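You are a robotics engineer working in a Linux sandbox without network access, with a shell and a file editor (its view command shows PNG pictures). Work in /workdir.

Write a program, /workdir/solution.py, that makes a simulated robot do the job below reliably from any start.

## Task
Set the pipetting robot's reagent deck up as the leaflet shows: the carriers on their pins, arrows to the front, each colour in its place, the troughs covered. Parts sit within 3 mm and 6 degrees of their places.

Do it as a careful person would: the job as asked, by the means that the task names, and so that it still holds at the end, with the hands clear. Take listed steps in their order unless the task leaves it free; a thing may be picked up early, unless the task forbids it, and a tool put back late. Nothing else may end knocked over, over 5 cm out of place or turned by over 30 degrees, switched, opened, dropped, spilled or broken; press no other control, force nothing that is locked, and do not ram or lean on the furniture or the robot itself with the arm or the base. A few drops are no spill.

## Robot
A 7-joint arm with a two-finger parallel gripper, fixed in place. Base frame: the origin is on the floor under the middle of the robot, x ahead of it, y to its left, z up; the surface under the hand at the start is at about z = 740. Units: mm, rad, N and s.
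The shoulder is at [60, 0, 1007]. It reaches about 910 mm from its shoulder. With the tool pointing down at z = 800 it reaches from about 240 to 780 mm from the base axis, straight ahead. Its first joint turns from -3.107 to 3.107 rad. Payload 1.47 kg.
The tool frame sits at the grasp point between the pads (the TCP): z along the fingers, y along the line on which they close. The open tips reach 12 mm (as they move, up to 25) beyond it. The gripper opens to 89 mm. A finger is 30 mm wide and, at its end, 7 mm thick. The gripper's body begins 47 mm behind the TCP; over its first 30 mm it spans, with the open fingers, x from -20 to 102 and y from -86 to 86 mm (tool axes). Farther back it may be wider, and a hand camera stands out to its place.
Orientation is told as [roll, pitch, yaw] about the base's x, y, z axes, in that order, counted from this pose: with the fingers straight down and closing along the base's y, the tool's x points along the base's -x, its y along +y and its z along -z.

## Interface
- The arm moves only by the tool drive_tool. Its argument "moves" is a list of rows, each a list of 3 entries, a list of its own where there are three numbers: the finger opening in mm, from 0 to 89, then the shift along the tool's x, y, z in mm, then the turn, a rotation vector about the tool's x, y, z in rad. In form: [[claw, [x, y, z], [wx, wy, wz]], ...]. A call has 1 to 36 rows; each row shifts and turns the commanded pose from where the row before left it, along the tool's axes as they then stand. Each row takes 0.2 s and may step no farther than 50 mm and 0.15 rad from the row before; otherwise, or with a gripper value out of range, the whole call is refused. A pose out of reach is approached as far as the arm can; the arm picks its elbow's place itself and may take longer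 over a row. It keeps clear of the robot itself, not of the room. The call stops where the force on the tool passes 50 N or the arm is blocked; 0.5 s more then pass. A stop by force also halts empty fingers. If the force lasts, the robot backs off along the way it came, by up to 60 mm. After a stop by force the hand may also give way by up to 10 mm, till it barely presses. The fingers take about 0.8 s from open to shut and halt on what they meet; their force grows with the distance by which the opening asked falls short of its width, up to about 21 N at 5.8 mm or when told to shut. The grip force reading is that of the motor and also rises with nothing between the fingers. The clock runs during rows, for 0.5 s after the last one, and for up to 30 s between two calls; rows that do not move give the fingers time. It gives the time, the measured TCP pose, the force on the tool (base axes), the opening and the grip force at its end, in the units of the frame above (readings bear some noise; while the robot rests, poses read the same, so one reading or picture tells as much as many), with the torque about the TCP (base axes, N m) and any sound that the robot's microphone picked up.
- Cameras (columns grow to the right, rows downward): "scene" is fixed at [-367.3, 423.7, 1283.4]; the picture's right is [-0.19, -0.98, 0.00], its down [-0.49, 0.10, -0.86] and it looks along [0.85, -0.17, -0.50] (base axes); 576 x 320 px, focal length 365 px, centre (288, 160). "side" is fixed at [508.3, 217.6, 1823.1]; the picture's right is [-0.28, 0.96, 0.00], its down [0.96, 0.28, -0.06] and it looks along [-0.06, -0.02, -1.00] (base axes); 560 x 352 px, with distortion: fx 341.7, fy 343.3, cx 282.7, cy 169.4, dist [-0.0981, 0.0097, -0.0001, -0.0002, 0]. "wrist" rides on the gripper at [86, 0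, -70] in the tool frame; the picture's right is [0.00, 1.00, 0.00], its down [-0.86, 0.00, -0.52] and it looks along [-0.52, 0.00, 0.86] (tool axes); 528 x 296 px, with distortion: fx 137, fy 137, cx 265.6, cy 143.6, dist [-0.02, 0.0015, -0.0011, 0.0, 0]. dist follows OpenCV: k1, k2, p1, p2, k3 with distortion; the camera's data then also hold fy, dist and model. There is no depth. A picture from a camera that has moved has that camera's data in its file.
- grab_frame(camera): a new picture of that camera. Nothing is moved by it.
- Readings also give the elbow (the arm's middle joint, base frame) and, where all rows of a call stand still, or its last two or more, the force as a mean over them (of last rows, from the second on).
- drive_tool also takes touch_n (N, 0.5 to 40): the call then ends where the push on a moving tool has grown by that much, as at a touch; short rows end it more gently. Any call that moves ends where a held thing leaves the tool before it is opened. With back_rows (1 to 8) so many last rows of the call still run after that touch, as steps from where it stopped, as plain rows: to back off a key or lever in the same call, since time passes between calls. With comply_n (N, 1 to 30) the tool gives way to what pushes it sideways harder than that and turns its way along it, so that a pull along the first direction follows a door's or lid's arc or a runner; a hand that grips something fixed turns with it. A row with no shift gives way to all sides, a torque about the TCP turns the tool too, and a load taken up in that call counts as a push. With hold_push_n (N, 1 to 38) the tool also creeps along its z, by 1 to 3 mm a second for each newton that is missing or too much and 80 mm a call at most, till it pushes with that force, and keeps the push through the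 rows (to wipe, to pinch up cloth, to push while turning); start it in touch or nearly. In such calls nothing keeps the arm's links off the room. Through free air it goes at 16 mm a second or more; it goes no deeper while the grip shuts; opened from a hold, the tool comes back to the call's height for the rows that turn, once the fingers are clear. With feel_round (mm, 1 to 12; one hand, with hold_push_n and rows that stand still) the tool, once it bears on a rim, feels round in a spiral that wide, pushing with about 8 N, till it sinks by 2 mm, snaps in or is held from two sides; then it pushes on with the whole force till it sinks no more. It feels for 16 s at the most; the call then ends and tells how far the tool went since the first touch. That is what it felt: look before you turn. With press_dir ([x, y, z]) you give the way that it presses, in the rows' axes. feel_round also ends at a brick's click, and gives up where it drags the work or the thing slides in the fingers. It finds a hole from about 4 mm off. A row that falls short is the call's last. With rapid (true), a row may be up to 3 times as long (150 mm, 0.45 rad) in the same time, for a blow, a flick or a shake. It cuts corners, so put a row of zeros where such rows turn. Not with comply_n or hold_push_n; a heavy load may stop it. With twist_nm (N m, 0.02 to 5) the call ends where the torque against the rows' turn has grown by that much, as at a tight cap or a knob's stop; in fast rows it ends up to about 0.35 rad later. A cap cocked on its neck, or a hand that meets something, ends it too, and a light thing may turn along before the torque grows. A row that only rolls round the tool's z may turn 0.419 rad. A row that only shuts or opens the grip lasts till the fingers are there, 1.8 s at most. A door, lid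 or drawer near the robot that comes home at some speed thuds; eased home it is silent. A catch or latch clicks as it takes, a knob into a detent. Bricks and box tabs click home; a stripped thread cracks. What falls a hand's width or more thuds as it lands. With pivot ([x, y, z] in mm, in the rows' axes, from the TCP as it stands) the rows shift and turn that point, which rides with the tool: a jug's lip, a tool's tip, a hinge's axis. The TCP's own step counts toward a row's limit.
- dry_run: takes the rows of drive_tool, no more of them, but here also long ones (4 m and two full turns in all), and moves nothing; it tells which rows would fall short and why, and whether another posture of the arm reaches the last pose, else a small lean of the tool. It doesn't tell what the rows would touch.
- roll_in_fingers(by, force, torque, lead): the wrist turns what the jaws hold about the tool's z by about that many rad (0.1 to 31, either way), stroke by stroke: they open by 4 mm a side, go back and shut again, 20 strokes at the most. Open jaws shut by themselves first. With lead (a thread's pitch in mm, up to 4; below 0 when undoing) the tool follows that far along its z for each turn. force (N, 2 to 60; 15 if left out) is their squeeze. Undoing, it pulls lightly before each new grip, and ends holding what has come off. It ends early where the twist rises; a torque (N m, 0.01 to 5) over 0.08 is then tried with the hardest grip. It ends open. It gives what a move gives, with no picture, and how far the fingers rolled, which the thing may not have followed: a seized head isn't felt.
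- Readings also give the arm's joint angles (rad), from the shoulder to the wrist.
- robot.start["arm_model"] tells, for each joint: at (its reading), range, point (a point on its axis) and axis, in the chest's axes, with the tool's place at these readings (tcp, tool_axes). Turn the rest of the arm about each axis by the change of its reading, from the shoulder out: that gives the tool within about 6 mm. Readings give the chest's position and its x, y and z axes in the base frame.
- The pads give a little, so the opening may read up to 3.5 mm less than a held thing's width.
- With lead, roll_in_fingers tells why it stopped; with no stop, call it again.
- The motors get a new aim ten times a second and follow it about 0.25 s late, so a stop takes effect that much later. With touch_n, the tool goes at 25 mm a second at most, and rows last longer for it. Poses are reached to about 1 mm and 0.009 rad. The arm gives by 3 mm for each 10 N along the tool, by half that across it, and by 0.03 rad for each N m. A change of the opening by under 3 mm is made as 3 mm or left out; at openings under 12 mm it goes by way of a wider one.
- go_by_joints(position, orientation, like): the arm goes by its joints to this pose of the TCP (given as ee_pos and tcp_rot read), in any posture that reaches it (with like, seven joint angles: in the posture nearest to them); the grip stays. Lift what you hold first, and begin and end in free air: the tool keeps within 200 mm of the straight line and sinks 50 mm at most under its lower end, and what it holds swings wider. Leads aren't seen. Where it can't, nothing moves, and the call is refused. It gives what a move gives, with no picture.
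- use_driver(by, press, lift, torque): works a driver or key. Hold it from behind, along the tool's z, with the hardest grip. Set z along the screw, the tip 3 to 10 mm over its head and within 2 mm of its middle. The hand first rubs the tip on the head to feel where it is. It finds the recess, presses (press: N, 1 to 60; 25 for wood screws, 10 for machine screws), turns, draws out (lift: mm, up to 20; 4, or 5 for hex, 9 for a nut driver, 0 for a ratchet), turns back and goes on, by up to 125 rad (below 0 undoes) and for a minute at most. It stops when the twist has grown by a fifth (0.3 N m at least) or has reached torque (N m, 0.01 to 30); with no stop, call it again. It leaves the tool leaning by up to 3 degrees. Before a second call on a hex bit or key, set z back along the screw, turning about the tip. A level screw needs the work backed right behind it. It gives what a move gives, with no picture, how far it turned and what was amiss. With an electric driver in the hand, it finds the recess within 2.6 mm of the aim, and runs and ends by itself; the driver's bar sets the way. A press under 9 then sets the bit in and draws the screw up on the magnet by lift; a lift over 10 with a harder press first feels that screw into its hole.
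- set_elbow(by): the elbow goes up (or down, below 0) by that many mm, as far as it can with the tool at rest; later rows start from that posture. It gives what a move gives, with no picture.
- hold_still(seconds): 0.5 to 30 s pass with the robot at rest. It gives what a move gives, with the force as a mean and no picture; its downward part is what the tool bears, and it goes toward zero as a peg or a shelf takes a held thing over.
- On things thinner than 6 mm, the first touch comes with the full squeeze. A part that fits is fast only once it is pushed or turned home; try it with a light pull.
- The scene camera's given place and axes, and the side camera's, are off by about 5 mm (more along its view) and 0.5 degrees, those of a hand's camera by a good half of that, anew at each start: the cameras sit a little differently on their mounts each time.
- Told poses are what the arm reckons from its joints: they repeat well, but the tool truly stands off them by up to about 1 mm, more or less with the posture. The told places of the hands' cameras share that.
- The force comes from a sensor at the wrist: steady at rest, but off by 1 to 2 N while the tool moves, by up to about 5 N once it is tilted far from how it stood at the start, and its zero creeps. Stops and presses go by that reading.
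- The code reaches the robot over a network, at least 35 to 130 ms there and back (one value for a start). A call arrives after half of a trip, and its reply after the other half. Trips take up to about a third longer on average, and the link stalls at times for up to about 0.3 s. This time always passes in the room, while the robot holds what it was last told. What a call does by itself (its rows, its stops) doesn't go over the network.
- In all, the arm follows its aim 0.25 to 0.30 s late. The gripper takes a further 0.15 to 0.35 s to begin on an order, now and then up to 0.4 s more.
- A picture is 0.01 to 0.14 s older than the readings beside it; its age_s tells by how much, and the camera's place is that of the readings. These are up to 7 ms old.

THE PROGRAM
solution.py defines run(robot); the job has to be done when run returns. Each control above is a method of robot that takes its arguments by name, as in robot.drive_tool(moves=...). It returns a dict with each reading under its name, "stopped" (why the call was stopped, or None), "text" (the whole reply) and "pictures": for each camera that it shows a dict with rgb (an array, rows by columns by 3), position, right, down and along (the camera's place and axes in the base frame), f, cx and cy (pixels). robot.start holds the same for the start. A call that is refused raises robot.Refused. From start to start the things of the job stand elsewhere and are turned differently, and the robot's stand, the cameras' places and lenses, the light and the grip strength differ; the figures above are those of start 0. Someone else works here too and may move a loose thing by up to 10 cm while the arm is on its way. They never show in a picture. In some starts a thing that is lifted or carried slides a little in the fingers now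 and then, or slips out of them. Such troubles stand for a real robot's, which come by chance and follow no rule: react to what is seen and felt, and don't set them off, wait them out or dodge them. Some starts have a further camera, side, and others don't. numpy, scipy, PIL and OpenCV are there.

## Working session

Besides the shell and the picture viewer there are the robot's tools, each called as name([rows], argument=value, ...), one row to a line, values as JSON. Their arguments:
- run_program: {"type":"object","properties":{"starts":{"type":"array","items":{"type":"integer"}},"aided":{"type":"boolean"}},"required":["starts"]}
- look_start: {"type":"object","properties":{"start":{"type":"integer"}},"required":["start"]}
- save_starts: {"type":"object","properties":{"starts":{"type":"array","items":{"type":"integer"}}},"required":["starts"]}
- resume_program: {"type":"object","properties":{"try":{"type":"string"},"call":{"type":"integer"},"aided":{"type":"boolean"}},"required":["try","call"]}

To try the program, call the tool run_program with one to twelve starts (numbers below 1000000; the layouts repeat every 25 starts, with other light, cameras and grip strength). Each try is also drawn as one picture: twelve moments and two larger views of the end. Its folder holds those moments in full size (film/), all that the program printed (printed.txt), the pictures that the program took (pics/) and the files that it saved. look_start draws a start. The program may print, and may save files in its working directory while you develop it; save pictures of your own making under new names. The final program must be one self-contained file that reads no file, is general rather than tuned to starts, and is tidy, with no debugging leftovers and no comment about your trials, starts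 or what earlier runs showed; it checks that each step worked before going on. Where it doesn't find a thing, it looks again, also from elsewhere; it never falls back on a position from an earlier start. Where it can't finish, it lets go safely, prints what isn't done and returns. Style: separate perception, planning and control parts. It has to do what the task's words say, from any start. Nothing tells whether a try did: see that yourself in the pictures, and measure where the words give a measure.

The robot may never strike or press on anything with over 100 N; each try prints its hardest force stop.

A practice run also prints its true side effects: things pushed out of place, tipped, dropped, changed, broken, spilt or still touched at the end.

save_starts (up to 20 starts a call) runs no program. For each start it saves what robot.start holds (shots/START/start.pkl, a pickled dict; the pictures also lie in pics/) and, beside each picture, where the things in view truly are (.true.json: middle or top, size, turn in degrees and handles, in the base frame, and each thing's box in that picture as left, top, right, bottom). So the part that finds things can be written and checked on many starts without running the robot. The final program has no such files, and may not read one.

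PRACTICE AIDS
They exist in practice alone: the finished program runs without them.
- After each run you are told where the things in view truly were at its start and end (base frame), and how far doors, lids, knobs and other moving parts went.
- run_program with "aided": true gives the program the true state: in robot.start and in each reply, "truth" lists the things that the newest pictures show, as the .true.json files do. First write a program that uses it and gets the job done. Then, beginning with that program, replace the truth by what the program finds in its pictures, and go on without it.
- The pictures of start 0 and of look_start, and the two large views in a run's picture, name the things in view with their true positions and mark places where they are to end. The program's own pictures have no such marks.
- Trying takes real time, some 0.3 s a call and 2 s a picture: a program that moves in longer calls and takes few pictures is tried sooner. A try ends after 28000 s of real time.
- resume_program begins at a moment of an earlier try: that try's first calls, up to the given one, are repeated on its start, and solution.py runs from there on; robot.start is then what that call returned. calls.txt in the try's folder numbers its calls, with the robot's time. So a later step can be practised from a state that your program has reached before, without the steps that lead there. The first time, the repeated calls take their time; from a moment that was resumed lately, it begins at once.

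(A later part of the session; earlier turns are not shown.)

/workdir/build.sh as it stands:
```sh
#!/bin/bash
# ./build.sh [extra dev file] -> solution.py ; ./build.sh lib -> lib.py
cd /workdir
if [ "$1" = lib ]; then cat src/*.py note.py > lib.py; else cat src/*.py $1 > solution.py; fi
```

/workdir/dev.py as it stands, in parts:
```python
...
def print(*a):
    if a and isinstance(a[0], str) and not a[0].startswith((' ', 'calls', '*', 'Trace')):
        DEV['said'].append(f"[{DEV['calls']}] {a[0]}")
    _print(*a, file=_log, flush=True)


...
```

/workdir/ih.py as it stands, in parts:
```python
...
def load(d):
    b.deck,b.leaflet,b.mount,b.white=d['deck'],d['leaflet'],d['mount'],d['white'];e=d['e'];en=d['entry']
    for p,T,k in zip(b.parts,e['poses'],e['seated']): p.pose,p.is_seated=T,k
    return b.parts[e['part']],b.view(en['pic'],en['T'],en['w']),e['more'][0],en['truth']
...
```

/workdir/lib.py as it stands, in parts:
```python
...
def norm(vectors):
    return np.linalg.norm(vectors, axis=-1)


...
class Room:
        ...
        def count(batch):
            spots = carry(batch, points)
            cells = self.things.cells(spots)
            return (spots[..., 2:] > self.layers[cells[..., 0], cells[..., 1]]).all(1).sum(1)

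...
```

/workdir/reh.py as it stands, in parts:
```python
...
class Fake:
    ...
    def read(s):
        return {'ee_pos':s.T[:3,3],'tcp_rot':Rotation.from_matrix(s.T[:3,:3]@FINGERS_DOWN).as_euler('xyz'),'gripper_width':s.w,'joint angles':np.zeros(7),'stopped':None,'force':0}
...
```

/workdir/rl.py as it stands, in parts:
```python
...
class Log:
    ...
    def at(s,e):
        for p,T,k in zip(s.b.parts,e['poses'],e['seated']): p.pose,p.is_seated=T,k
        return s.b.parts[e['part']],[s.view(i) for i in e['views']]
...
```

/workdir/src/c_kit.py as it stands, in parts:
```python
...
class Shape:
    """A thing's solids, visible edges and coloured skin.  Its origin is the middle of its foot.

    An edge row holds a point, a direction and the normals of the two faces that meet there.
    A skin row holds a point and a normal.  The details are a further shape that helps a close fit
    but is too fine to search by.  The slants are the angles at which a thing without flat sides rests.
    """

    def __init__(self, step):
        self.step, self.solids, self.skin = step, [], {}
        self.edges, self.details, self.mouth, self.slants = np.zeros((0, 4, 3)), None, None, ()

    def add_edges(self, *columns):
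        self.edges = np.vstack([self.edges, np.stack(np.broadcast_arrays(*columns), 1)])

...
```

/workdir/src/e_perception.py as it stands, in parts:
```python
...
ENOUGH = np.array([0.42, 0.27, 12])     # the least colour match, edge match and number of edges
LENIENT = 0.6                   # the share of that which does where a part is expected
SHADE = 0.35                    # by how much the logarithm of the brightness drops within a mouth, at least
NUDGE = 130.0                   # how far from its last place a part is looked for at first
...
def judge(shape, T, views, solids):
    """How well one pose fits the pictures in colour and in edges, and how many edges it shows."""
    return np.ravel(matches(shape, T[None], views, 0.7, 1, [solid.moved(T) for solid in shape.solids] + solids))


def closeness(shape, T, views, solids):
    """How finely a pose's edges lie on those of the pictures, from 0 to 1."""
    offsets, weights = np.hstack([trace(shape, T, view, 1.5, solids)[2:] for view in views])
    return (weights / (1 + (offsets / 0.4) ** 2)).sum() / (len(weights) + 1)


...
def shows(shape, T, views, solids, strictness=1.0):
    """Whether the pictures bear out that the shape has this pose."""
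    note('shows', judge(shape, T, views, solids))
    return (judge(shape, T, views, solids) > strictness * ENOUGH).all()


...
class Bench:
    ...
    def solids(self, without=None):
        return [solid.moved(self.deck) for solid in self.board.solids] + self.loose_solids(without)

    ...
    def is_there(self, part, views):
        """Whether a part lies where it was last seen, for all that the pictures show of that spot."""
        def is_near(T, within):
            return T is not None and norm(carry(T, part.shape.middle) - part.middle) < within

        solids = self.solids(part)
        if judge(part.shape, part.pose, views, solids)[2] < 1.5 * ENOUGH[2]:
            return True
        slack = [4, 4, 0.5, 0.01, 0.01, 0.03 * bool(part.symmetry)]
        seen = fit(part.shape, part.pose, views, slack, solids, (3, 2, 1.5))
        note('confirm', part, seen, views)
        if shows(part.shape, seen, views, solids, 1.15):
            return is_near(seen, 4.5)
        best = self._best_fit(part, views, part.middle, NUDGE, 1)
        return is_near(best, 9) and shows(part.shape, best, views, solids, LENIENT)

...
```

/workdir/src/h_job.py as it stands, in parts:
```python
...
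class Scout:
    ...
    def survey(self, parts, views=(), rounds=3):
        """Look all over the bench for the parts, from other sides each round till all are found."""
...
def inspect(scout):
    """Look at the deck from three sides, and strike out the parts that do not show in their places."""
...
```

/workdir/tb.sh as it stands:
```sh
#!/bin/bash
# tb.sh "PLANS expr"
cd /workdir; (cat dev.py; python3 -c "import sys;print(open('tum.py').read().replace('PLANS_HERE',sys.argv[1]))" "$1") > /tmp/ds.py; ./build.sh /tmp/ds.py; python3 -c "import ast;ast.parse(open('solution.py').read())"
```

```bash
cd /workdir && cat src/h_job.py; cat q31.py; cat rl.py; cat dev.py; cat note.py
```

```text
# ========================================================================= the job

OVERLOOK = 1060.0          # a height for the tool above everything on the bench
ABOVE = 45.0               # how far over its place a held part is measured
TRIES = 12                 # the most moves spent on a part in one round

# Tool poses over the deck (x, y, height, heading, lean) that show the plate from several sides.
CALIBRATION = [(0, 0, 160, 0, 0), (0, -10, 110, 0, 0.3), (0, 0, 120, -1.5, 0), (0, 0, 120, 1.5, 0),
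               (0, 0, 140, 2.5, -0.25)]
# The spots round the deck that a survey looks at.
SURVEY = [(-200, 20), (-380, 90), (-370, -40), (-100, -130), (130, -130), (220, 40), (370, -110), (390, 60), (320, 200)]
# Parts of these colours are the hardest to tell, so a survey finds the others first.
DULL = ("black", "white", "grey", "brown")


class Setback(Exception):
    """A step did not work out, and the part has to be looked for anew."""


class Scout:
    """Takes the hand camera round the bench and keeps the bench's model up to date."""

    def __init__(self, arm, bench, planner):
        self.arm, self.bench, self.planner = arm, bench, planner

    def look(self):
        return self.bench.view(self.arm.picture(), self.arm.pose, self.arm.opening)

    def go(self, room, goal, opening):
        """Take the empty hand to a pose, and open it as asked on the way; close to things it feels its way."""
        arm = self.arm
        points = np.vstack([hand_points(arm.claw), hand_points(opening)])
        path = self.planner.route(room, arm.aim, goal, points)
        clearance = room.clearance(goal[None], hand_points(opening))[0]
        if path is None or clearance == 0:
            return False
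        if opening != arm.claw:
            arm.follow(path[:1])
            arm.set_opening(opening)
        if clearance < 3:
            return arm.follow(path[:-1]) and arm.follow([goal], step=4.5, touch_n=5)
        return arm.follow(path)

    def look_from(self, room, tool):
        """A list with the view from a free pose, empty if the hand does not get there.

        Straight moves let the elbow creep sideways, so it is put back here where there is room.
        """
        arrived = self.go(room, tool, FULL_OPENING)
        if abs(self.arm.joints[2]) > 0.45:
            self.arm.take_posture(self.arm.aim, self.planner.kinematics.solve([self.arm.aim])[0][0])
        return [self.look()] if arrived else []

    def views_of(self, points, reach, wishes, taken=()):
        """Add pictures of the points to those taken, one for each wished turn and lean."""
        room, views = Room(self.bench), list(taken)
        for turn, lean in wishes:
            tool = self.planner.viewpoint(room, points, reach, turn, lean, views)
            views += self.look_from(room, tool) if tool is not None else []
        return views

    def overview(self, heading, radius, lean):
        """A view from high over the bench, in a direction and at a distance from the shoulder."""
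        arm, kinematics = self.arm, self.planner.kinematics
        arm.follow([shifted(arm.aim, Z * max(0, OVERLOOK - arm.aim[2, 3]))])
        place = kinematics.shoulder[:2] + radius * np.array([np.cos(heading), np.sin(heading)])
        tool = tool_pose((*place, OVERLOOK), heading, lean)
        arm.take_posture(tool, kinematics.solve([tool])[0][0])
        return self.look()

    def find_deck(self):
        """Find the deck from above, and once more from nearer; give the views that calibrate the camera."""
        bench, overviews = self.bench, []
        bearing = self.planner.bearing(self.arm.pose[:3, 3])
        for turn in (0, 0.6, -0.6, 1.2, -1.2):
            overviews.append(self.overview(bearing + turn, 400, 0.2))
            if bench.find_deck(overviews):
                overviews.append(self.overview(self.planner.bearing(bench.deck[:3, 3]), 340, 0.45))
                views = self.deck_views() if bench.find_deck(overviews) else []
                if len(views) > 2 and bench.calibrate(views):
                    return views
        return None

    def find_leaflet(self, views):
        """Find the leaflet's stand, so that the hand can keep clear of it."""
        if not self.bench.find_leaflet(views):
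            spot = carry(self.bench.deck, [(0, 140, 60)])
            self.bench.find_leaflet(self.views_of(spot, 300, [(0.5, 0.3), (-0.5, 0.3)], views))

    def deck_views(self):
        deck, room, views = self.bench.deck, Room(self.bench), []
        back = np.arctan2(deck[1, 1], deck[0, 1])
        side = 1 if wrap(self.planner.bearing(deck[:3, 3]) - back) > 0 else -1
        for *place, heading, lean in CALIBRATION:
            views += self.look_from(room, tool_pose(carry(deck, place), back + side * heading, lean))
        return views

    def survey(self, parts, views=(), rounds=3):
        """Look all over the bench for the parts, from other sides each round till all are found."""
        bench, views = self.bench, list(views)
        missing = sorted(parts, key=lambda part: part.colour in DULL)
        for count in range(rounds):
            for i, spot in enumerate(SURVEY):
                turn = bench.rng.uniform(-1.5, 1.5) if count else 0.7 * (i % 3 - 1)
                views += self.views_of(carry(bench.deck, [(*spot, 20)]), 250 - 30 * count, [(turn, 0.1)])
            missing = [part for part in missing if not (bench.find(part, views) or bench.find(part, views, effort=4))]
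            views = views[-len(SURVEY):]
            if not missing:
                return

    def locate(self, part):
        """Measure a part from two sides, searching farther if it is not where it was; give the views."""
        bench, reach = self.bench, 135 + 0.3 * part.shape.size.max()
        for _ in range(4):
            if part.pose is None:
                self.survey([part], rounds=2)
                if part.pose is None:
                    break
            spot = part.middle
            views = self.views_of(carry(part.pose, part.shape.corners), reach, [(0.9, -0.2), (-0.9, -0.2)])
            if not bench.find(part, views, spot):
                views = self.views_of(spot[None], 240, [(-1.5, 0), (0, 0.2), (1.5, 0)], views)
                if not bench.find(part, views, spot, 2.5 * NUDGE, effort=4):
                    part.pose = None
            elif norm(part.middle - spot) < 60:
                if abs(part.pose[2, 2]) < 0.3:
                    views = self.end_views(part, reach, views)
                    bench.find(part, views, part.middle)
                self.check_neighbours(part, views)
                return views
        raise Setback("I cannot find it")

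    def end_views(self, part, reach, taken):
        """Add pictures of a lying part's top and foot, which tell the one from the other."""
        turn = np.arctan2(part.pose[1, 2], part.pose[0, 2]) - self.planner.bearing(part.middle)
        wishes = [(wrap(turn), -0.5), (wrap(turn + np.pi), -0.5)]
        return self.views_of(carry(part.pose, part.shape.corners), reach, wishes, taken)

    def check_neighbours(self, part, views):
        """Check the loose parts that the pictures show round a part; tell whether they lie as before."""
        bench, unchanged = self.bench, True
        for other in bench.parts:
            if other is part or other.pose is None or other.is_seated or norm(other.middle - part.middle) > 220:
                continue
            witnesses, before = [view for view in views if bench.is_in_sight(other, view)], other.middle
            if witnesses and not bench.is_there(other, witnesses):
                bench.find(other, views, before)
                note('neighbour', other, norm(other.middle - before))
                unchanged &= norm(other.middle - before) < 10
        return unchanged


class Handler:
    """Moves one part: grips it, carries it, lowers it under force watch and lets go."""

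    def __init__(self, scout, part, may_seat):
        self.scout, self.arm, self.bench, self.planner = scout, scout.arm, scout.bench, scout.planner
        self.part, self.may_seat, self.room = part, may_seat, Room(scout.bench, part)
        self.plan = self.planner.transfer(self.room, part, may_seat)
        self.source, self.is_askew = part.pose, False

    def move(self, views):
        self.approach(views)
        try:
            self.grip()
            self.deliver()
        finally:
            self.arm.set_opening(max(opening_for(self.plan.width), self.arm.opening + 6))
            self.withdraw()

    def withdraw(self):
        self.arm.follow([self.arm.aim @ pose((0, 0, -APPROACH))], step=15)

    def approach(self, views):
        """Stop short of the part, make sure that nothing has moved, close in and look once more."""
        arm, bench, part, plan = self.arm, self.bench, self.part, self.plan
        if not self.scout.go(Room(bench), plan.pick @ pose((0, 0, -APPROACH)), opening_for(plan.width, plan.twist)):
            self.planner.failures.append(plan.pick)
            raise Setback("the hand did not get there")
        view = self.scout.look()
        if not (bench.is_there(part, [view]) and self.scout.check_neighbours(part, [view])):
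            raise Setback("things have moved")
        self.source = refine(part, part.pose, views + [view], bench.solids(part), bench.ground(part), (2, 1.5))
        part.pose, plan.pick = self.source, self.source @ inverse(part.pose) @ plan.pick
        arrived = arm.follow([plan.pick @ pose((0, 0, -0.8 * APPROACH)), plan.pick], step=4.5, touch_n=5)
        if not (arrived and bench.is_there(part, [self.scout.look()])):
            self.planner.failures.append(plan.pick)
            self.withdraw()
            raise Setback("it is not between the fingers" if arrived else "the fingers met something")

    def grip(self):
        """Shut the fingers.  A part that they fail to swing in line is held askew, and is only parked."""
        arm, plan = self.arm, self.plan
        arm.set_opening(0)
        if plan.twist and plan.width + 1 < arm.opening < opening_for(plan.width, plan.twist) - 5:
            plan.grip, plan.width = inverse(self.source) @ arm.pose, arm.opening + 3
            self.is_askew, self.may_seat = True, False
            self.retarget()
            note('askew', self.part, arm.opening, self.plan)
        if not self.is_holding():
            self.planner.failures.append(plan.pick)
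            raise Setback("the grip missed")

    @property
    def held(self):
        """Where the part is if it has not shifted in the fingers."""
        return self.arm.pose @ inverse(self.plan.grip)

    def is_holding(self):
        narrowest = 6 if self.is_askew else self.plan.width - 3.8
        return narrowest < self.arm.opening < self.plan.width + 2.5

    def follow(self, path, **options):
        """Move with the part in hand; tell whether the end of the path was reached."""
        arrived = self.arm.follow(path, **options)
        self.part.pose = self.held
        if not self.is_holding():
            self.part.pose = settle(self.part.shape, self.held[None], self.bench.floor)[0]
            raise Setback("it slipped out of the fingers")
        return arrived

    def deliver(self):
        """Bring the held part to its target; failing that to a free spot, or back to its source."""
        misfits = 0
        for _ in range(8):
            self.follow([shifted(self.arm.aim, 20 * Z)], step=5, touch_n=15)
            if misfits >= 2:
                self.may_seat, misfits = False, 0
                self.retarget()
            if not self.carry_over():
                misfits += 1
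            elif (tool := self.measure()) is None:
                misfits += 0.5
            elif self.lower(tool):
                return
            else:
                misfits += 1
        self.follow([shifted(self.arm.aim, -200 * Z)], step=4, touch_n=5)
        raise Setback("it does not go down into place")

    def carry_over(self):
        """Take the part to just above its target; tell whether it got there."""
        plan = self.plan
        above = shifted(plan.target @ plan.grip, ABOVE * Z)
        points = np.vstack([hand_points(plan.width), carry(inverse(plan.grip), self.part.shape.corners)])
        path = [above] if self.is_over(above) else self.planner.route(self.room, self.arm.aim, above, points)
        return path is not None and self.follow(path)

    def is_over(self, tool):
        return norm((tool - self.arm.aim)[:2, 3]) < 15 and norm(turn_between(tool, self.arm.aim)) < 0.15

    def measure(self):
        """Look how the part sits in the fingers and where its place is; give the tool's pose
        for putting it there, or None if the hand has to go elsewhere first.
        """
        plan, part, view = self.plan, self.part, self.scout.look()
        held = self.bench.in_hand(part, self.held, view)
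        held = self.held if held is None else held
        plan.grip, target = inverse(held) @ view.tool, plan.target
        if plan.is_seat:
            target = self.bench.seat_as_seen(part, view, held) @ inverse(self.bench.goal(part)) @ target
        tool = target @ plan.grip
        if not self.planner.can_hold(self.room, tool, plan.width):
            self.retarget()
            return None
        return tool if self.is_over(tool) else None

    def retarget(self):
        """Choose anew where the held part goes; back to its source if there is no other spot."""
        plan = self.planner.put_down(self.room, self.part, self.plan, self.may_seat)
        self.plan = plan or Transfer(0, self.plan.grip, self.plan.width, self.source, False)

    def lower(self, tool):
        """Lower the part till it bears; tell whether it went far enough down to be let go.

        Where it does not bear at the expected height, it goes on down slowly.  Where it meets the chamfer
        of its place, it goes in at the next push.  On the rim the hand feels round.
        """
        def height():
            return self.arm.pose[2, 3] - tool[2, 3]

        depth = self.part.depth
        arrived = self.follow([shifted(tool, (ABOVE - 10) * Z), shifted(tool, -1.5 * Z)], step=3.2, touch_n=7)
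        note('lowered', self.part, height(), self.arm.reading)
        if arrived and height() < -0.5:
            self.follow([shifted(self.arm.aim, -25 * Z)], step=1.5, touch_n=3)
            note('landed', self.part, height(), self.arm.reading)
        if not self.plan.is_seat:
            return height() < 20
        for force in (7, 10):
            if 2 < height() < depth + 6:
                self.follow([shifted(self.arm.aim, -(height() + 1.5) * Z)], step=3.2, touch_n=force)
                note('pushed', self.part, height(), self.arm.reading)
        if depth / 2 < height() < depth + 6:
            self.arm.feel_in(5, 10)
            note('felt', self.part, height(), self.arm.reading)
            self.part.pose = self.held
        return height() < depth / 2


def clear_away(scout, parts):
    """Move the first of the parts that can be gripped to a free spot; tell whether there was one."""
    for part in parts:
        views = scout.locate(part)
        handler = Handler(scout, part, may_seat=False)
        if handler.plan is not None:
            handler.move(views)
            scout.locate(part)
            return True
    return False


def set_in(scout, part):
    """Bring a part to its place, by way of other spots if need be, and see that it sits there."""
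    bench, planner = scout.bench, scout.planner
    for attempt in range(TRIES):
        try:
            if attempt % 5 == 4:
                scout.survey([other for other in bench.parts if not other.is_seated], rounds=1)
            views = scout.locate(part)
            part.is_seated = bench.is_home(part, part.pose)
            if part.is_seated:
                part.pose = bench.goal(part)
                return
            if clear_away(scout, planner.in_the_way(part, bench.goal(part), 12)):
                continue
            handler = Handler(scout, part, may_seat=True)
            if handler.plan is not None:
                handler.move(views)
            elif not clear_away(scout, planner.in_the_way(part, part.pose, 70)):
                print(f"{part.name}: there is no way to grip it")
                return
        except Setback as setback:
            print(f"{part.name}: {setback}")
            if part.pose is None:
                return


def inspect(scout):
    """Look at the deck from three sides, and strike out the parts that do not show in their places."""
    bench = scout.bench
    views = scout.views_of(carry(bench.deck, [(0, 0, 50)]), 190, [(-1.3, 0.1), (0, 0.2), (1.3, 0.1)])
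    for part in reversed(bench.parts):
        if part.is_seated and not any(other.is_seated and other.bearer is part for other in bench.parts):
            part.is_seated = bench.find(part, views, part.middle, 20) and bench.is_home(part, part.pose)
            if part.is_seated:
                part.pose = bench.goal(part)


def run(robot):
    arm, bench = Arm(robot), Bench()
    camera = inverse(arm.pose) @ View(robot.start["pictures"]["wrist"], arm.pose, arm.opening).told
    scout = Scout(arm, bench, Planner(Kinematics(robot.start), bench, camera))
    note('begin', scout)
    views = scout.find_deck()
    if views is None:
        print("Not done: I cannot find the deck.")
        return
    scout.find_leaflet(views)
    scout.survey(bench.parts, views)
    for _ in range(3):
        for part in scout.planner.order():
            if not part.is_seated and part.can_be_seated:
                set_in(scout, part)
        inspect(scout)
        if all(part.is_seated for part in bench.parts):
            break
    arm.follow([shifted(arm.aim, 50 * Z)])
    missing = [part.name for part in bench.parts if not part.is_seated]
    print("Not in place: " + ", ".join(missing) if missing else "The deck is set up.")
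from rl import *
import glob
lib.note=lambda *a:None
rng=np.random.default_rng(0);rows=[]
for d in sorted(glob.glob('runs/02[1-5]_*/log.pkl')+glob.glob('runs/03*/log.pkl'))[int(sys.argv[1])::2]:
    name=d.split('/')[1];L=Log(name)
    for e in L.d['events']:
        if e['kind']!='confirm' or len(e['views'])!=1: continue
        p,vs=L.at(e);v=vs[0]
        if v.opening>80 or norm(p.middle-v.tool[:3,3])>130: continue
        tr=min(norm(p.middle-t['centre']) for t in L.truth(e['views'][0])) if L.truth(e['views'][0]) else 0
        solids=L.b.solids(p);T0=p.pose
        for k in range(3):
            a=rng.uniform(0,7);r=rng.uniform(12,70)*(k>0);T=shifted(T0,[r*np.cos(a),r*np.sin(a),0])
            if judge(p.shape,T,vs,solids)[2]<18: continue
            seen=fit(p.shape,T,vs,[4,4,.5,.01,.01,.03*bool(p.symmetry)],solids,(3,2,1.5))
            rows.append((name,e['views'][0],p.name,r if k else tr*(tr>6),norm(carry(seen,p.shape.middle)-carry(T,p.shape.middle)),*judge(p.shape,seen,vs,solids),closeness(p.shape,seen,vs,solids)))
pickle.dump(rows,open(f'/tmp/q31_{sys.argv[1]}.pkl','wb'))
"""helpers for run logs"""
from ds import *
import lib,sys,time
np.set_printoptions(precision=2,suppress=True,linewidth=170)
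class Log:
    def __init__(s,name):
        s.d=pickle.load(open(glob.glob(f'runs/{name}*/log.pkl')[0],'rb'));s.b=b=Bench()
        b._lay_deck(s.d['deck']);b.leaflet,b.mount,b.white=s.d['leaflet'],s.d['mount'],s.d['white'];s.ev=s.d['events']
    def view(s,i):
        e=s.d['log'][i];return s.b.view(e['pic'],e['T'],e['w'])
    def truth(s,i): return s.d['log'][i]['truth']
    def at(s,e):
        for p,T,k in zip(s.b.parts,e['poses'],e['seated']): p.pose,p.is_seated=T,k
        return s.b.parts[e['part']],[s.view(i) for i in e['views']]
    def event(s,kind,v): return [e for e in s.ev if e['kind']==kind and v in e['views']]
def crop(view,items,centre,half=40,s=6):
    im=overlay(view,items,s);u=view.pixels(carry(view.inward,centre))[0];x,y=((u+.5)*s).astype(int)
    im=cv2.copyMakeBorder(im,*[half*s]*4,cv2.BORDER_CONSTANT);return im[y:y+2*half*s,x:x+2*half*s]

# ---------------------------------------------------------------- dev only
import resource, pickle, time, traceback
np.set_printoptions(precision=2, suppress=True, linewidth=170)
DEV = dict(views=[], events=[], truth={}, calls=0, last=None, said=[], now=[])
KINDS = {'trough carrier': 'trough carrier', 'vial carrier': 'vial carrier', 'tip carrier': 'tip carrier', 'trough': 'reagent trough', 'vial': 'dye vial', 'cup': 'used tip cup', 'rack': 'pipette tip rack'}


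def _err(part, T):
    kind = 'trough lid' if part.name.startswith('lid') else KINDS.get(part.name) or KINDS[part.name.split()[-1]]
    c = carry(T, part.shape.middle)
    ts = [t for t in DEV['now'] if t['name'] == kind]
    if not ts:
        return ''
    t = min(ts, key=lambda t: norm(c - t['centre']))
    per = {0: 1e-9, 1: 360, 2: 180}[part.symmetry]
    dy = (np.degrees(np.arctan2(T[1, 0], T[0, 0])) - t['yaw'] + per / 2) % per - per / 2
    return f"ERR {np.round(c - t['centre'], 1)} yaw {dy:.0f} tilt {np.degrees(tilt(T)):.0f}/{t['tilt']}{' z' + str(T[:3, 2].round(1)) if tilt(T) > 1 else ''}"


def note(kind, *a):
    ids = lambda views: [getattr(v, 'n', -1) for v in views]
    say = lambda *x: print(f"  [{DEV['calls']}]", *x)
    if kind == 'begin':
        DEV['scout'] = a[0]
    elif kind == 'standing':
        i = np.argmax(a[0] * a[1])
        say('standing', *[round(float(x[i]), 2) for x in a])
    elif kind == 'shows':
        if DEV['last']:
            c, e, n = a[0]
            what, DEV['last'] = DEV['last'], None
            DEV['events'][-1]['shows'] = (c, e, n)
            if not what.startswith('confirm') or e < .33 or c < .45 or n < 20:
                say(what, f"c{c:.2f} e{e:.2f} n{n:.0f}")
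    elif kind in ('find', 'confirm', 'in hand'):
        part, T, views = a[:3]
        b = DEV['scout'].bench
        DEV['events'].append(dict(kind=kind, part=b.parts.index(part), T=T, views=ids(views), more=a[3:], poses=[p.pose for p in b.parts], seated=[p.is_seated for p in b.parts]))
        if T is None:
            say(kind, part.name, 'nothing')
        else:
            v = ids(views)
            DEV['last'] = f"{kind} {part.name} v{v if len(v) < 5 else len(v)} @{carry(inverse(b.deck), carry(T, part.shape.middle)).round(0)} {_err(part, T)}" + DEV.pop('home', '')
            if kind == 'in hand':
                d = inverse(views[0].tool) @ T @ inverse(a[3]) @ views[0].tool
                m = views[0].tool[:3, :3].T @ (carry(T, part.shape.middle) - carry(a[3], part.shape.middle))
                DEV['last'] += f" slid {m.round(1)} {turn_between(np.eye(4), d)[1]:.3f} {a[4].round(1)}"
    elif kind == 'transfer':
        part, p = a[:2]
        say('plan', part.name, 'seat' if p.is_seat else 'PARK', f"w{p.width:.0f} lean {lean_of(p.pick):.2f}->{lean_of(p.target @ p.grip):.2f} tw {a[2]} grip {p.grip[:3, 3].round(0)} cost {p.cost:.2f}")
    elif kind in ('lowered', 'felt', 'pushed', 'landed'):
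        say(kind, f"short {a[1]:.1f} f {a[2]['force']} {str(a[2]['stopped'])[:60]}")
    elif kind == 'miss':
        if norm(a[1][:3, 3]) < 30:
            say('miss', a[0].name, a[1][:3, 3].round(1), f"tilt {tilt(a[1]):.3f} yaw {np.arctan2(a[1][1, 0], a[1][0, 0]):.3f}")
    elif kind == 'home':
        DEV['home'] = f" home {a[3](a[1]):.2f} free {a[3](a[2]) if a[2] is not None else 0:.2f}"
    elif kind == 'shade':
        DEV['home'] = DEV.get('home', '') + f" sh{a[2]:.2f}@{a[0]:.1f}"
    elif kind == 'askew':
        say('ASKEW', a[0].name, a[1], a[2].cost, a[2].target[:3, 3])
    elif kind == 'neighbour':
        say('NEIGHBOUR', a[0].name, round(a[1], 1))


class Spy:
    def __init__(self, robot):
        self.robot, self.start, self.Refused = robot, robot.start, robot.Refused

    def __getattr__(self, name):
        def call(**k):
            r = getattr(self.robot, name)(**k)
            DEV['calls'] += 1
            if DEV['calls'] > 1100:
                raise KeyboardInterrupt
            if name == 'grab_frame':
                DEV['now'] = list(r.get('truth') or [])
            elif r['stopped'] and not ('touch_n' in k and k['moves'][0][0] == 0 and 'as much as' in r['stopped']):
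                print(f"  [{DEV['calls']}] STOPPED {name}: {r['stopped'][:70]} | f {r['force']} w {r['gripper_width']} j {r['joint angles']}")
            DEV['t'] = r.get('time_s', DEV.get('t'))
            return r
        return call


_view, _run, _follow = Bench.view, run, Arm.follow


def _spy_view(self, picture, tool, opening):
    v = _view(self, picture, tool, opening)
    v.n = len(DEV['views'])
    DEV['views'].append(dict(pic=dict(picture), T=tool, w=opening, truth=DEV['now'], call=DEV['calls'], j=DEV['scout'].arm.joints))
    return v


def _spy_follow(self, path, *a, **k):
    ok = _follow(self, path, *a, **k)
    if not ok and self.reading['stopped'] is None:
        print(f"  [{DEV['calls']}] SHORT by {(path[-1] - self.pose)[:3, 3]} {turn_between(self.pose, path[-1])} j {self.joints}")
    return ok


Bench.view, Arm.follow = _spy_view, _spy_follow


_print, _log = print, open('dev.txt', 'w')


def print(*a):
    if a and isinstance(a[0], str) and not a[0].startswith((' ', 'calls', '*', 'Trace')):
        DEV['said'].append(f"[{DEV['calls']}] {a[0]}")
    _print(*a, file=_log, flush=True)


def run(robot):
    t = time.process_time()
    try:
        _run(Spy(robot))
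    except BaseException:
        _print(traceback.format_exc()[-900:])
    b = DEV['scout'].bench
    j = np.array([v['j'] for v in DEV['views']])
    _print('; '.join(DEV['said'][-14:]))
    _print(f"rss {resource.getrusage(0).ru_maxrss / 1e3:.0f} calls {DEV['calls']} pics {len(DEV['views'])} cpu {time.process_time() - t:.0f} sim {DEV['t']} j3 {j[:, 2].min():.2f} {j[:, 2].max():.2f}")
    pickle.dump(dict(log=DEV['views'], events=DEV['events'], deck=b.deck, leaflet=b.leaflet, mount=b.mount, white=b.white,
                     start={k: (dict(v) if k == 'pictures' else v) for k, v in dict(robot.start).items()}), open('log.pkl', 'wb'))
def note(*a): pass
```

```bash
cd /workdir && export OMP_NUM_THREADS=1 OPENBLAS_NUM_THREADS=1; ./build.sh lib; ls runs | tail -60 | tr '\n' ' '; ls runs/*/log.pkl | wc -l; ls -la /tmp/q31*; cat ds.py | head -30; cat tum.py
```

```text
014_start251 015_start210 015_start212 015_start213 015_start214 015_start233 016_start215 016_start216 016_start218 016_start219 016_start220 016_start222 016_start224 017_start216 018_start222 019_start215 020_start219 021_start216 021_start219 021_start222 021_start301 021_start307 021_start317 022_start317 023_start216 023_start222 023_start301 023_start317 024_start317 024_start342 024_start367 025_start402 025_start405 026_start10000 026_start10001 026_start10002 026_start10003 026_start10004 026_start10005 027_start10006 027_start10009 027_start10012 027_start10017 027_start10021 027_start10023 028_start10007 028_start10008 028_start10010 028_start10011 028_start10013 028_start10014 028_start10015 029_start10016 029_start10018 029_start10019 029_start10020 029_start10022 029_start10024 030_start410 030_start416 64
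-rw-r--r-- 1 agent agent 5 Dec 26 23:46 /tmp/q31_0.pkl
-rw-r--r-- 1 agent agent 5 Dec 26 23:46 /tmp/q31_1.pkl
import pickle,glob,numpy as np,cv2
def load(n):
    return pickle.load(open(glob.glob(f'runs/00[78]_start{n}/log.pkl')[0],'rb'))
ALL=[100,101,102,104,105,106,107,109,111,112,115,116,117,121,123]
def mosaic(ims,cols):
    h,w=ims[0].shape[:2]
    ims=list(ims)+[np.zeros_like(ims[0])]*(-len(ims)%cols)
    return np.vstack([np.hstack(ims[i:i+cols]) for i in range(0,len(ims),cols)])
from lib import *
def views_of(d): return [View(e['pic'],e['T'],e['w']) for e in d['log']]
def tr(d,name): return [t for t in d['truth'] if t['name']==name]
def truth_pose(t): return pose((*t['centre'][:2],t['foot_top_z'][0]),Z*np.radians(t['yaw']))
def deck_truth(d):
    T=truth_pose(tr(d,'deck plate')[0]);T[2,3]=740;return T
def overlay(view,items,s=2,gain=None):
    im=cv2.resize(np.clip(view.rgb[...,::-1]*(gain or 170/view.white.mean()),0,255).astype(np.uint8),None,fx=s,fy=s,interpolation=cv2.INTER_CUBIC)
    for shape,T in items:
        e=shape.edges[showing(shape.edges,carry(inverse(T),view.eye))];P=carry(T,e[:,0])
        P=P[view.sees(P,[x.moved(T) for x in shape.solids])]
        for u in view.pixels(carry(view.inward,P))[0]: cv2.circle(im,tuple(np.round(((u+.5)*s-.5)*8).astype(int)),6,(255,0,255),-1,cv2.LINE_AA,3)
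    return im
NAMES={'trough carrier':'trough carrier','vial carrier':'vial carrier','tip carrier':'tip carrier','trough':'reagent trough','lid':'trough lid','vial':'dye vial','cup':'used tip cup','rack':'pipette tip rack'}
def kind(name):
    if name.startswith('lid'): return 'trough lid'
    return NAMES.get(name) or NAMES[name.split()[-1]]
def error(part,T,truth):
    c=carry(T,part.shape.middle)
    t=min([t for t in truth if t['name']==kind(part.name)],key=lambda t:norm(c-t['centre']))
    per={0:1e-9,1:360,2:180}[part.symmetry]
    dy=(np.degrees(np.arctan2(T[1,0],T[0,0]))-t['yaw']+per/2)%per-per/2

# ------------------------------------------- dev only: lay parts over first, to practise the recovery
E0, S0, DOWN = ON_END[0], ON_SIDE[0], UPSIDE_DOWN
PLANS = PLANS_HERE
_set_in, _dest, _inspect = set_in, Planner._destination, inspect
FORCE = []
def _forced(self, room, part, grips, may_seat):
    if not FORCE:
        return _dest(self, room, part, grips, may_seat)
    plans = [self._putting(room, part, spot, grips, False) for spot in self._parkings(room, part, FORCE[0])]
    return min((p for p in plans if np.isfinite(p.cost)), key=lambda p: p.cost, default=None)
Planner._destination = _forced
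def set_in(scout, part):
    mine = DEV.setdefault('plans', dict(PLANS[int(DEV['scout'].arm.robot.start['ee_pos'][1] * 10) % len(PLANS)]))
    DEV.setdefault('wanted', set(mine))
    if part.bearer is not None and part.name not in DEV['wanted'] and not any(p.bearer is part and p.name in DEV['wanted'] for p in scout.bench.parts):
        return
    stances = mine.pop(part.name, [])
    for stance in stances:
        try:
            views = scout.locate(part)
            FORCE.append(stance)
            h = Handler(scout, part, False)
            print('  TUMBLE', part.name, stance[2, :3], h.plan is not None)
            if h.plan is not None:
                h.move(views)
        except Setback as e:
            print('  TUMBLE setback', e)
        FORCE.clear()
    if stances and part.pose is not None:
        print('  TUMBLED', part.name, 'up', part.pose[2, :3], 'z', part.pose[:3, 2])
        part.pose = settle(part.shape, pose(part.middle + [15, -10, 0] - part.shape.middle)[None], scout.bench.floor)[0]
        DEV['tall'] = part
        scout.arm.follow([shifted(scout.arm.aim, 60 * Z)])
    _set_in(scout, part)
def inspect(scout):
    _inspect(scout)
    print('INSPECT', [p.name for p in scout.bench.parts if p.is_seated])
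    for p in scout.bench.parts:
        p.is_seated = True
```

```bash
cd /workdir && export OMP_NUM_THREADS=1 OPENBLAS_NUM_THREADS=1; cat > /tmp/dbg.py <<'E'
import sys; sys.path.insert(0,'/workdir')
from rl import *
print(sorted(glob.glob('runs/02[1-5]_*/log.pkl')+glob.glob('runs/03*/log.pkl')))
L=Log('030_start416')
for e in L.d['events'][:60]:
    if e['kind']=='confirm':
        p,vs=L.at(e); print(e['views'],p.name,vs[0].opening,norm(p.middle-vs[0].tool[:3,3]), judge(p.shape,p.pose,vs,L.b.solids(p)))
E
python3 /tmp/dbg.py
```

```text
['runs/021_start216/log.pkl', 'runs/021_start219/log.pkl', 'runs/021_start222/log.pkl', 'runs/021_start301/log.pkl', 'runs/021_start307/log.pkl', 'runs/021_start317/log.pkl', 'runs/023_start216/log.pkl', 'runs/023_start222/log.pkl', 'runs/023_start301/log.pkl', 'runs/023_start317/log.pkl', 'runs/024_start317/log.pkl', 'runs/024_start342/log.pkl', 'runs/024_start367/log.pkl', 'runs/025_start402/log.pkl', 'runs/025_start405/log.pkl', 'runs/030_start410/log.pkl', 'runs/030_start416/log.pkl']
[17] trough carrier 88.8 193.98881888460153 [0.68 0.37 3.73]
[17] vial carrier 88.8 141.16828840945706 [0.91 0.58 7.2 ]
[18] tip carrier 66.0 76.48171319859249 [0.89 0.66 7.84]
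[18] trough carrier 66.0 183.62421109720088 [0.74 0.51 5.58]
[18] vial carrier 66.0 117.01707238205036 [0.9  0.69 7.06]
[19] tip carrier 66.0 15.961304552888228 [0.85 0.61 7.14]
[21] white trough 88.8 174.202253694175 [0.63 0.52 3.38]
[21] brown trough 88.8 209.87711619411144 [0.76 0.47 3.5 ]
[22] red vial 88.8 212.2875960380823 [0.67 0.38 2.23]
[23, 24] trough carrier 88.8 154.59911827642188 [0.8  0.56 6.69]
[25] vial carrier 44.4 77.02975584955308 [0.49 0.07 0.69]
[28, 29] trough carrier 88.4 158.98640292200776 [0.84 0.58 6.72]
[30] vial carrier 43.6 91.21660585135648 [0.92 0.69 7.27]
[31] vial carrier 43.2 52.22511173305245 [0.91 0.66 6.69]
[33] white trough 88.8 222.43719953192374 [0.59 0.4  2.56]
[34] red vial 88.8 235.28031658460148 [0.72 0.45 2.77]
[37] trough carrier 49.6 76.47676546574796 [0.87 0.53 6.37]
[38] trough carrier 49.6 15.923428007990447 [0.83 0.55 6.3 ]
[41] trough carrier 50.0 76.35261952847048 [0.87 0.55 6.6 ]
[42] trough carrier 50.0 15.634657308832953 [0.78 0.56 5.93]
[46] brown trough 88.4 104.6337802503492 [0.68 0.55 3.83]
[46, 47] lid of the white trough 88.4 136.65660271440825 [0.87 0.5  5.19]
[48] white trough 67.7 87.05759125836963 [0.6  0.46 2.7 ]
[48] lid of the white trough 67.7 183.3688416481697 [0.64 0.35 2.44]
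[49] white trough 67.7 27.13643824284676 [0.03 0.4  0.08]
[50, 51] brown trough 88.4 97.46150078364518 [0.67 0.61 4.14]
[50, 51] lid of the white trough 88.4 130.74634813681905 [0.88 0.5  4.87]
[50] blue vial 88.4 181.96770260956114 [0.58 0.32 1.7 ]
[52] white trough 67.7 86.4820196454544 [0.88 0.59 5.04]
[52] brown trough 67.7 105.16562316304991 [0.76 0.65 4.25]
[52] lid of the white trough 67.7 161.99626489663572 [0.9  0.56 5.35]
```

```bash
cd /workdir && export OMP_NUM_THREADS=1 OPENBLAS_NUM_THREADS=1; grep -n "^def " ds.py; sed -i 's/\bjudge(/lib.judge(/g' q31.py; (timeout 550 python3 q31.py 0 & timeout 550 python3 q31.py 1; wait); ls -la /tmp/q31*
```

```text
2:def load(n):
5:def mosaic(ims,cols):
10:def views_of(d): return [View(e['pic'],e['T'],e['w']) for e in d['log']]
11:def tr(d,name): return [t for t in d['truth'] if t['name']==name]
12:def truth_pose(t): return pose((*t['centre'][:2],t['foot_top_z'][0]),Z*np.radians(t['yaw']))
13:def deck_truth(d):
15:def overlay(view,items,s=2,gain=None):
23:def kind(name):
26:def error(part,T,truth):
32:def judge(shape,T,V,solids=()):
-rw-r--r-- 1 agent agent 117677 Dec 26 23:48 /tmp/q31_0.pkl
-rw-r--r-- 1 agent agent  98651 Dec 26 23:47 /tmp/q31_1.pkl
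```

```bash
cd /workdir && cat > /tmp/s.py <<'E'
import pickle,numpy as np
rows=sum((pickle.load(open(f'/tmp/q31_{i}.pkl','rb')) for i in (0,1)),[])
good=[r for r in rows if r[3]==0]; bad=[r for r in rows if r[3]>0]
print(len(good),len(bad))
print('good with poor colour/edge')
for r in good:
    if not(r[5]>0.42*1.15 and r[6]>.27*1.15): print(r[0],r[1],r[2],np.round(r[3:],2))
for th in (.2,.25,.28,.3,.33):
    print(th,sum(r[6]>th and r[4]<4.5 for r in bad),sum(r[6]>th and r[4]<4.5 and r[5]>.48 for r in bad))
for r in bad:
    if r[6]>.25 and r[4]<4.5: print('BAD',r[0],r[1],r[2],np.round(r[3:],2))
E
python3 /tmp/s.py
```

```text
589 1174
good with poor colour/edge
021_start216 109 used tip cup [ 0.    0.44  0.66  0.07 45.    0.4 ]
021_start216 117 tip rack [ 0.    0.2   0.44  0.53 56.    0.66]
023_start216 100 used tip cup [ 0.    0.64  0.66  0.07 45.    0.41]
023_start216 108 tip rack [ 0.    0.17  0.48  0.54 56.    0.67]
025_start405 64 lid of the white trough [ 0.    0.35  0.79  0.31 62.    0.51]
030_start416 49 white trough [0.0e+00 3.3e-01 3.0e-02 4.0e-01 4.6e+01 6.2e-01]
030_start416 66 brown trough [ 0.    1.04  0.48  0.47 38.    0.79]
030_start416 87 used tip cup [ 0.    0.27  0.27  0.3  67.    0.63]
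030_start416 93 used tip cup [ 0.    0.39  0.4   0.39 67.    0.64]
021_start219 59 lid of the white trough [ 0.    0.44  0.8   0.27 67.    0.53]
021_start219 93 blue vial [ 0.    0.31  0.72  0.31 58.    0.5 ]
021_start317 45 trough carrier [  0.     0.67   0.43   0.58 160.     0.66]
025_start402 51 lid of the brown trough [ 0.    0.51  0.77  0.29 85.    0.53]
030_start410 54 brown trough [ 0.    0.62  0.81  0.2  33.    0.62]
030_start410 67 used tip cup [ 0.    0.75  0.42  0.4  31.    0.73]
030_start410 78 tip rack [ 0.    0.37  0.47  0.38 41.    0.61]
030_start410 85 tip rack [ 0.    1.34  0.03  0.31 29.    0.54]
030_start410 91 tip rack [0.00e+00 1.12e+00 1.00e-02 3.90e-01 2.90e+01 5.60e-01]
030_start410 97 tip rack [ 0.    0.68  0.44  0.42 55.    0.66]
030_start410 101 tip rack [ 0.    0.38  0.84  0.31 44.    0.61]
0.2 24 10
0.25 10 5
0.28 3 1
0.3 2 1
0.33 2 1
BAD 021_start216 81 red vial [46.45  1.47  0.08  0.26 32.    0.42]
BAD 021_start222 74 yellow vial [20.82  3.12  0.06  0.27 49.    0.33]
BAD 021_start307 32 trough carrier [ 67.72   2.39   0.68   0.26 118.     0.41]
BAD 023_start216 73 red vial [31.39  1.54  0.13  0.3  26.    0.39]
BAD 024_start317 26 vial carrier [ 20.21   1.82   0.75   0.25 107.     0.49]
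BAD 030_start416 19 tip carrier [58.42  2.58  0.69  0.26 82.    0.31]
BAD 021_start219 33 trough carrier [ 30.67   2.55   0.66   0.26 129.     0.47]
BAD 021_start219 94 blue vial [22.88  1.89  0.14  0.28 28.    0.31]
BAD 024_start342 88 yellow vial [5.588e+01 4.150e+00 1.000e-02 3.400e-01 2.100e+01 3.200e-01]
BAD 030_start410 25 vial carrier [ 36.58   3.52   0.66   0.38 122.     0.51]
```

```bash
cd /workdir && cat >> /tmp/s.py <<'E'
print()
for r in sorted(bad,key=lambda r:-r[8])[:14]: print('BAD',r[0],r[1],r[2],np.round(r[3:],2))
for r in sorted(good,key=lambda r:r[8])[:14]: print('good',r[0],r[1],r[2],np.round(r[3:],2))
E
python3 /tmp/s.py | tail -29
```

```text
BAD 030_start410 18 vial carrier [19.64  2.94  0.85  0.17 95.    0.58]
BAD 025_start405 31 vial carrier [68.26  1.47  0.    0.12 30.    0.53]
BAD 030_start410 25 trough carrier [1.731e+01 1.040e+00 7.000e-01 1.200e-01 1.810e+02 5.200e-01]
BAD 030_start410 25 vial carrier [ 36.58   3.52   0.66   0.38 122.     0.51]
BAD 024_start367 26 vial carrier [ 20.22   1.58   0.71   0.21 114.     0.5 ]
BAD 023_start216 45 white trough [ 6.107e+01  1.900e-01  1.000e-02 -4.000e-02  4.900e+01  4.900e-01]
BAD 024_start317 26 vial carrier [ 20.21   1.82   0.75   0.25 107.     0.49]
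BAD 030_start416 52 brown trough [16.49  1.14  0.48 -0.08 64.    0.49]
BAD 023_start317 18 tip carrier [ 12.92   1.8    0.77   0.19 155.     0.48]
BAD 030_start416 66 brown trough [59.67  2.14  0.39  0.16 28.    0.48]
BAD 023_start301 44 white trough [1.278e+01 2.290e+00 6.400e-01 6.000e-02 8.000e+01 4.700e-01]
BAD 021_start219 33 trough carrier [ 30.67   2.55   0.66   0.26 129.     0.47]
BAD 021_start219 58 lid of the white trough [12.93  4.09  0.72  0.1  85.    0.46]
BAD 021_start216 117 tip rack [21.49  1.52  0.33  0.05 46.    0.46]
good 023_start222 103 tip rack [ 0.    1.07  0.85  0.52 45.    0.38]
good 023_start216 79 used tip cup [ 0.    0.38  0.89  0.42 56.    0.4 ]
good 021_start222 103 tip rack [ 0.    0.79  0.84  0.52 45.    0.4 ]
good 021_start216 109 used tip cup [ 0.    0.44  0.66  0.07 45.    0.4 ]
good 023_start216 100 used tip cup [ 0.    0.64  0.66  0.07 45.    0.41]
good 024_start367 69 lid of the brown trough [ 0.    0.33  0.83  0.47 58.    0.43]
good 030_start416 100 tip rack [ 0.    1.4   0.87  0.38 46.    0.43]
good 023_start216 59 lid of the white trough [ 0.    0.37  0.82  0.43 58.    0.43]
good 025_start402 69 lid of the white trough [ 0.    1.3   0.82  0.52 95.    0.43]
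good 021_start216 88 used tip cup [ 0.    0.97  0.88  0.45 56.    0.44]
good 030_start410 39 lid of the brown trough [ 0.    0.55  0.81  0.49 90.    0.44]
good 021_start216 38 trough carrier [  0.     0.37   0.88   0.51 160.     0.45]
good 025_start402 63 lid of the white trough [ 0.    0.61  0.87  0.45 58.    0.45]
good 021_start219 73 red vial [ 0.    0.49  0.63  0.52 60.    0.45]
```

```bash
cd /workdir && cat ed.py; python3 - <<'E'
import re
def sub(f,a,b):
    s=open(f).read(); assert s.count(a)==1,(f,a,s.count(a)); open(f,'w').write(s.replace(a,b))
sub('src/e_perception.py','''        """Whether a part lies where it was last seen, for all that the pictures show of that spot."""
''','''        """Whether a part lies where it was last seen, for all that the pictures show of that spot.

        In the hand's shade it may have lost its colour; crisp edges then bear it out alone.
        """
''')
sub('src/e_perception.py','''        if shows(part.shape, seen, views, solids, 1.15):
            return is_near(seen, 4.5)
''','''        has_edges = judge(part.shape, seen, views, solids)[1] > ENOUGH[1]
        is_crisp = has_edges and closeness(part.shape, seen, views, solids) > CRISP
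        if shows(part.shape, seen, views, solids, 1.15) or is_crisp:
            return is_near(seen, 4.5)
''')
sub('src/e_perception.py','''SHADE = 0.35 ''','''CRISP = 0.53                    # a closeness of edges that chance hardly reaches
SHADE = 0.35 ''')
sub('src/h_job.py','''            if attempt % 5 == 4:
                scout.survey([other for other in bench.parts if not other.is_seated], rounds=1)
''','''            if attempt % 5 == 4:
                inspect(scout)
                if not part.can_be_seated:
                    return
                scout.survey([other for other in bench.parts if not other.is_seated], rounds=1)
''')
sub('src/c_kit.py','''    but is too fine to search by.  The slants are the angles at which a thing without flat sides rests.
''','''    but is too fine to search by.  The mouth is the rim of a vessel's open top.  The slants are
    the angles at which a thing without flat sides rests.
''')
E
./build.sh lib
```

```text
def sub(f,*pairs):
    s=open(f).read()
    for a,b in zip(pairs[::2],pairs[1::2]):
        assert a in s,(f,a)
        s=s.replace(a,b)
    open(f,'w').write(s)
def cut(f,a,b,new):
    s=open(f).read();i=s.index(a);j=s.index(b,i) if b else len(s)
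    open(f,'w').write(s[:i]+new+s[j:])
```

```bash
cd /workdir && ./tb.sh "[{'white trough':[S0],'brown trough':[E0,DOWN],'used tip cup':[E0,DOWN],'tip rack':[S0]},{'white trough':[E0,DOWN],'brown trough':[S0],'used tip cup':[E0],'red vial':[E0],'lid of the white trough':[S0]},{'white trough':[E0],'brown trough':[E0],'tip rack':[E0],'blue vial':[E0,DOWN]}]"; grep -c "" solution.py
```

```text
2059
```

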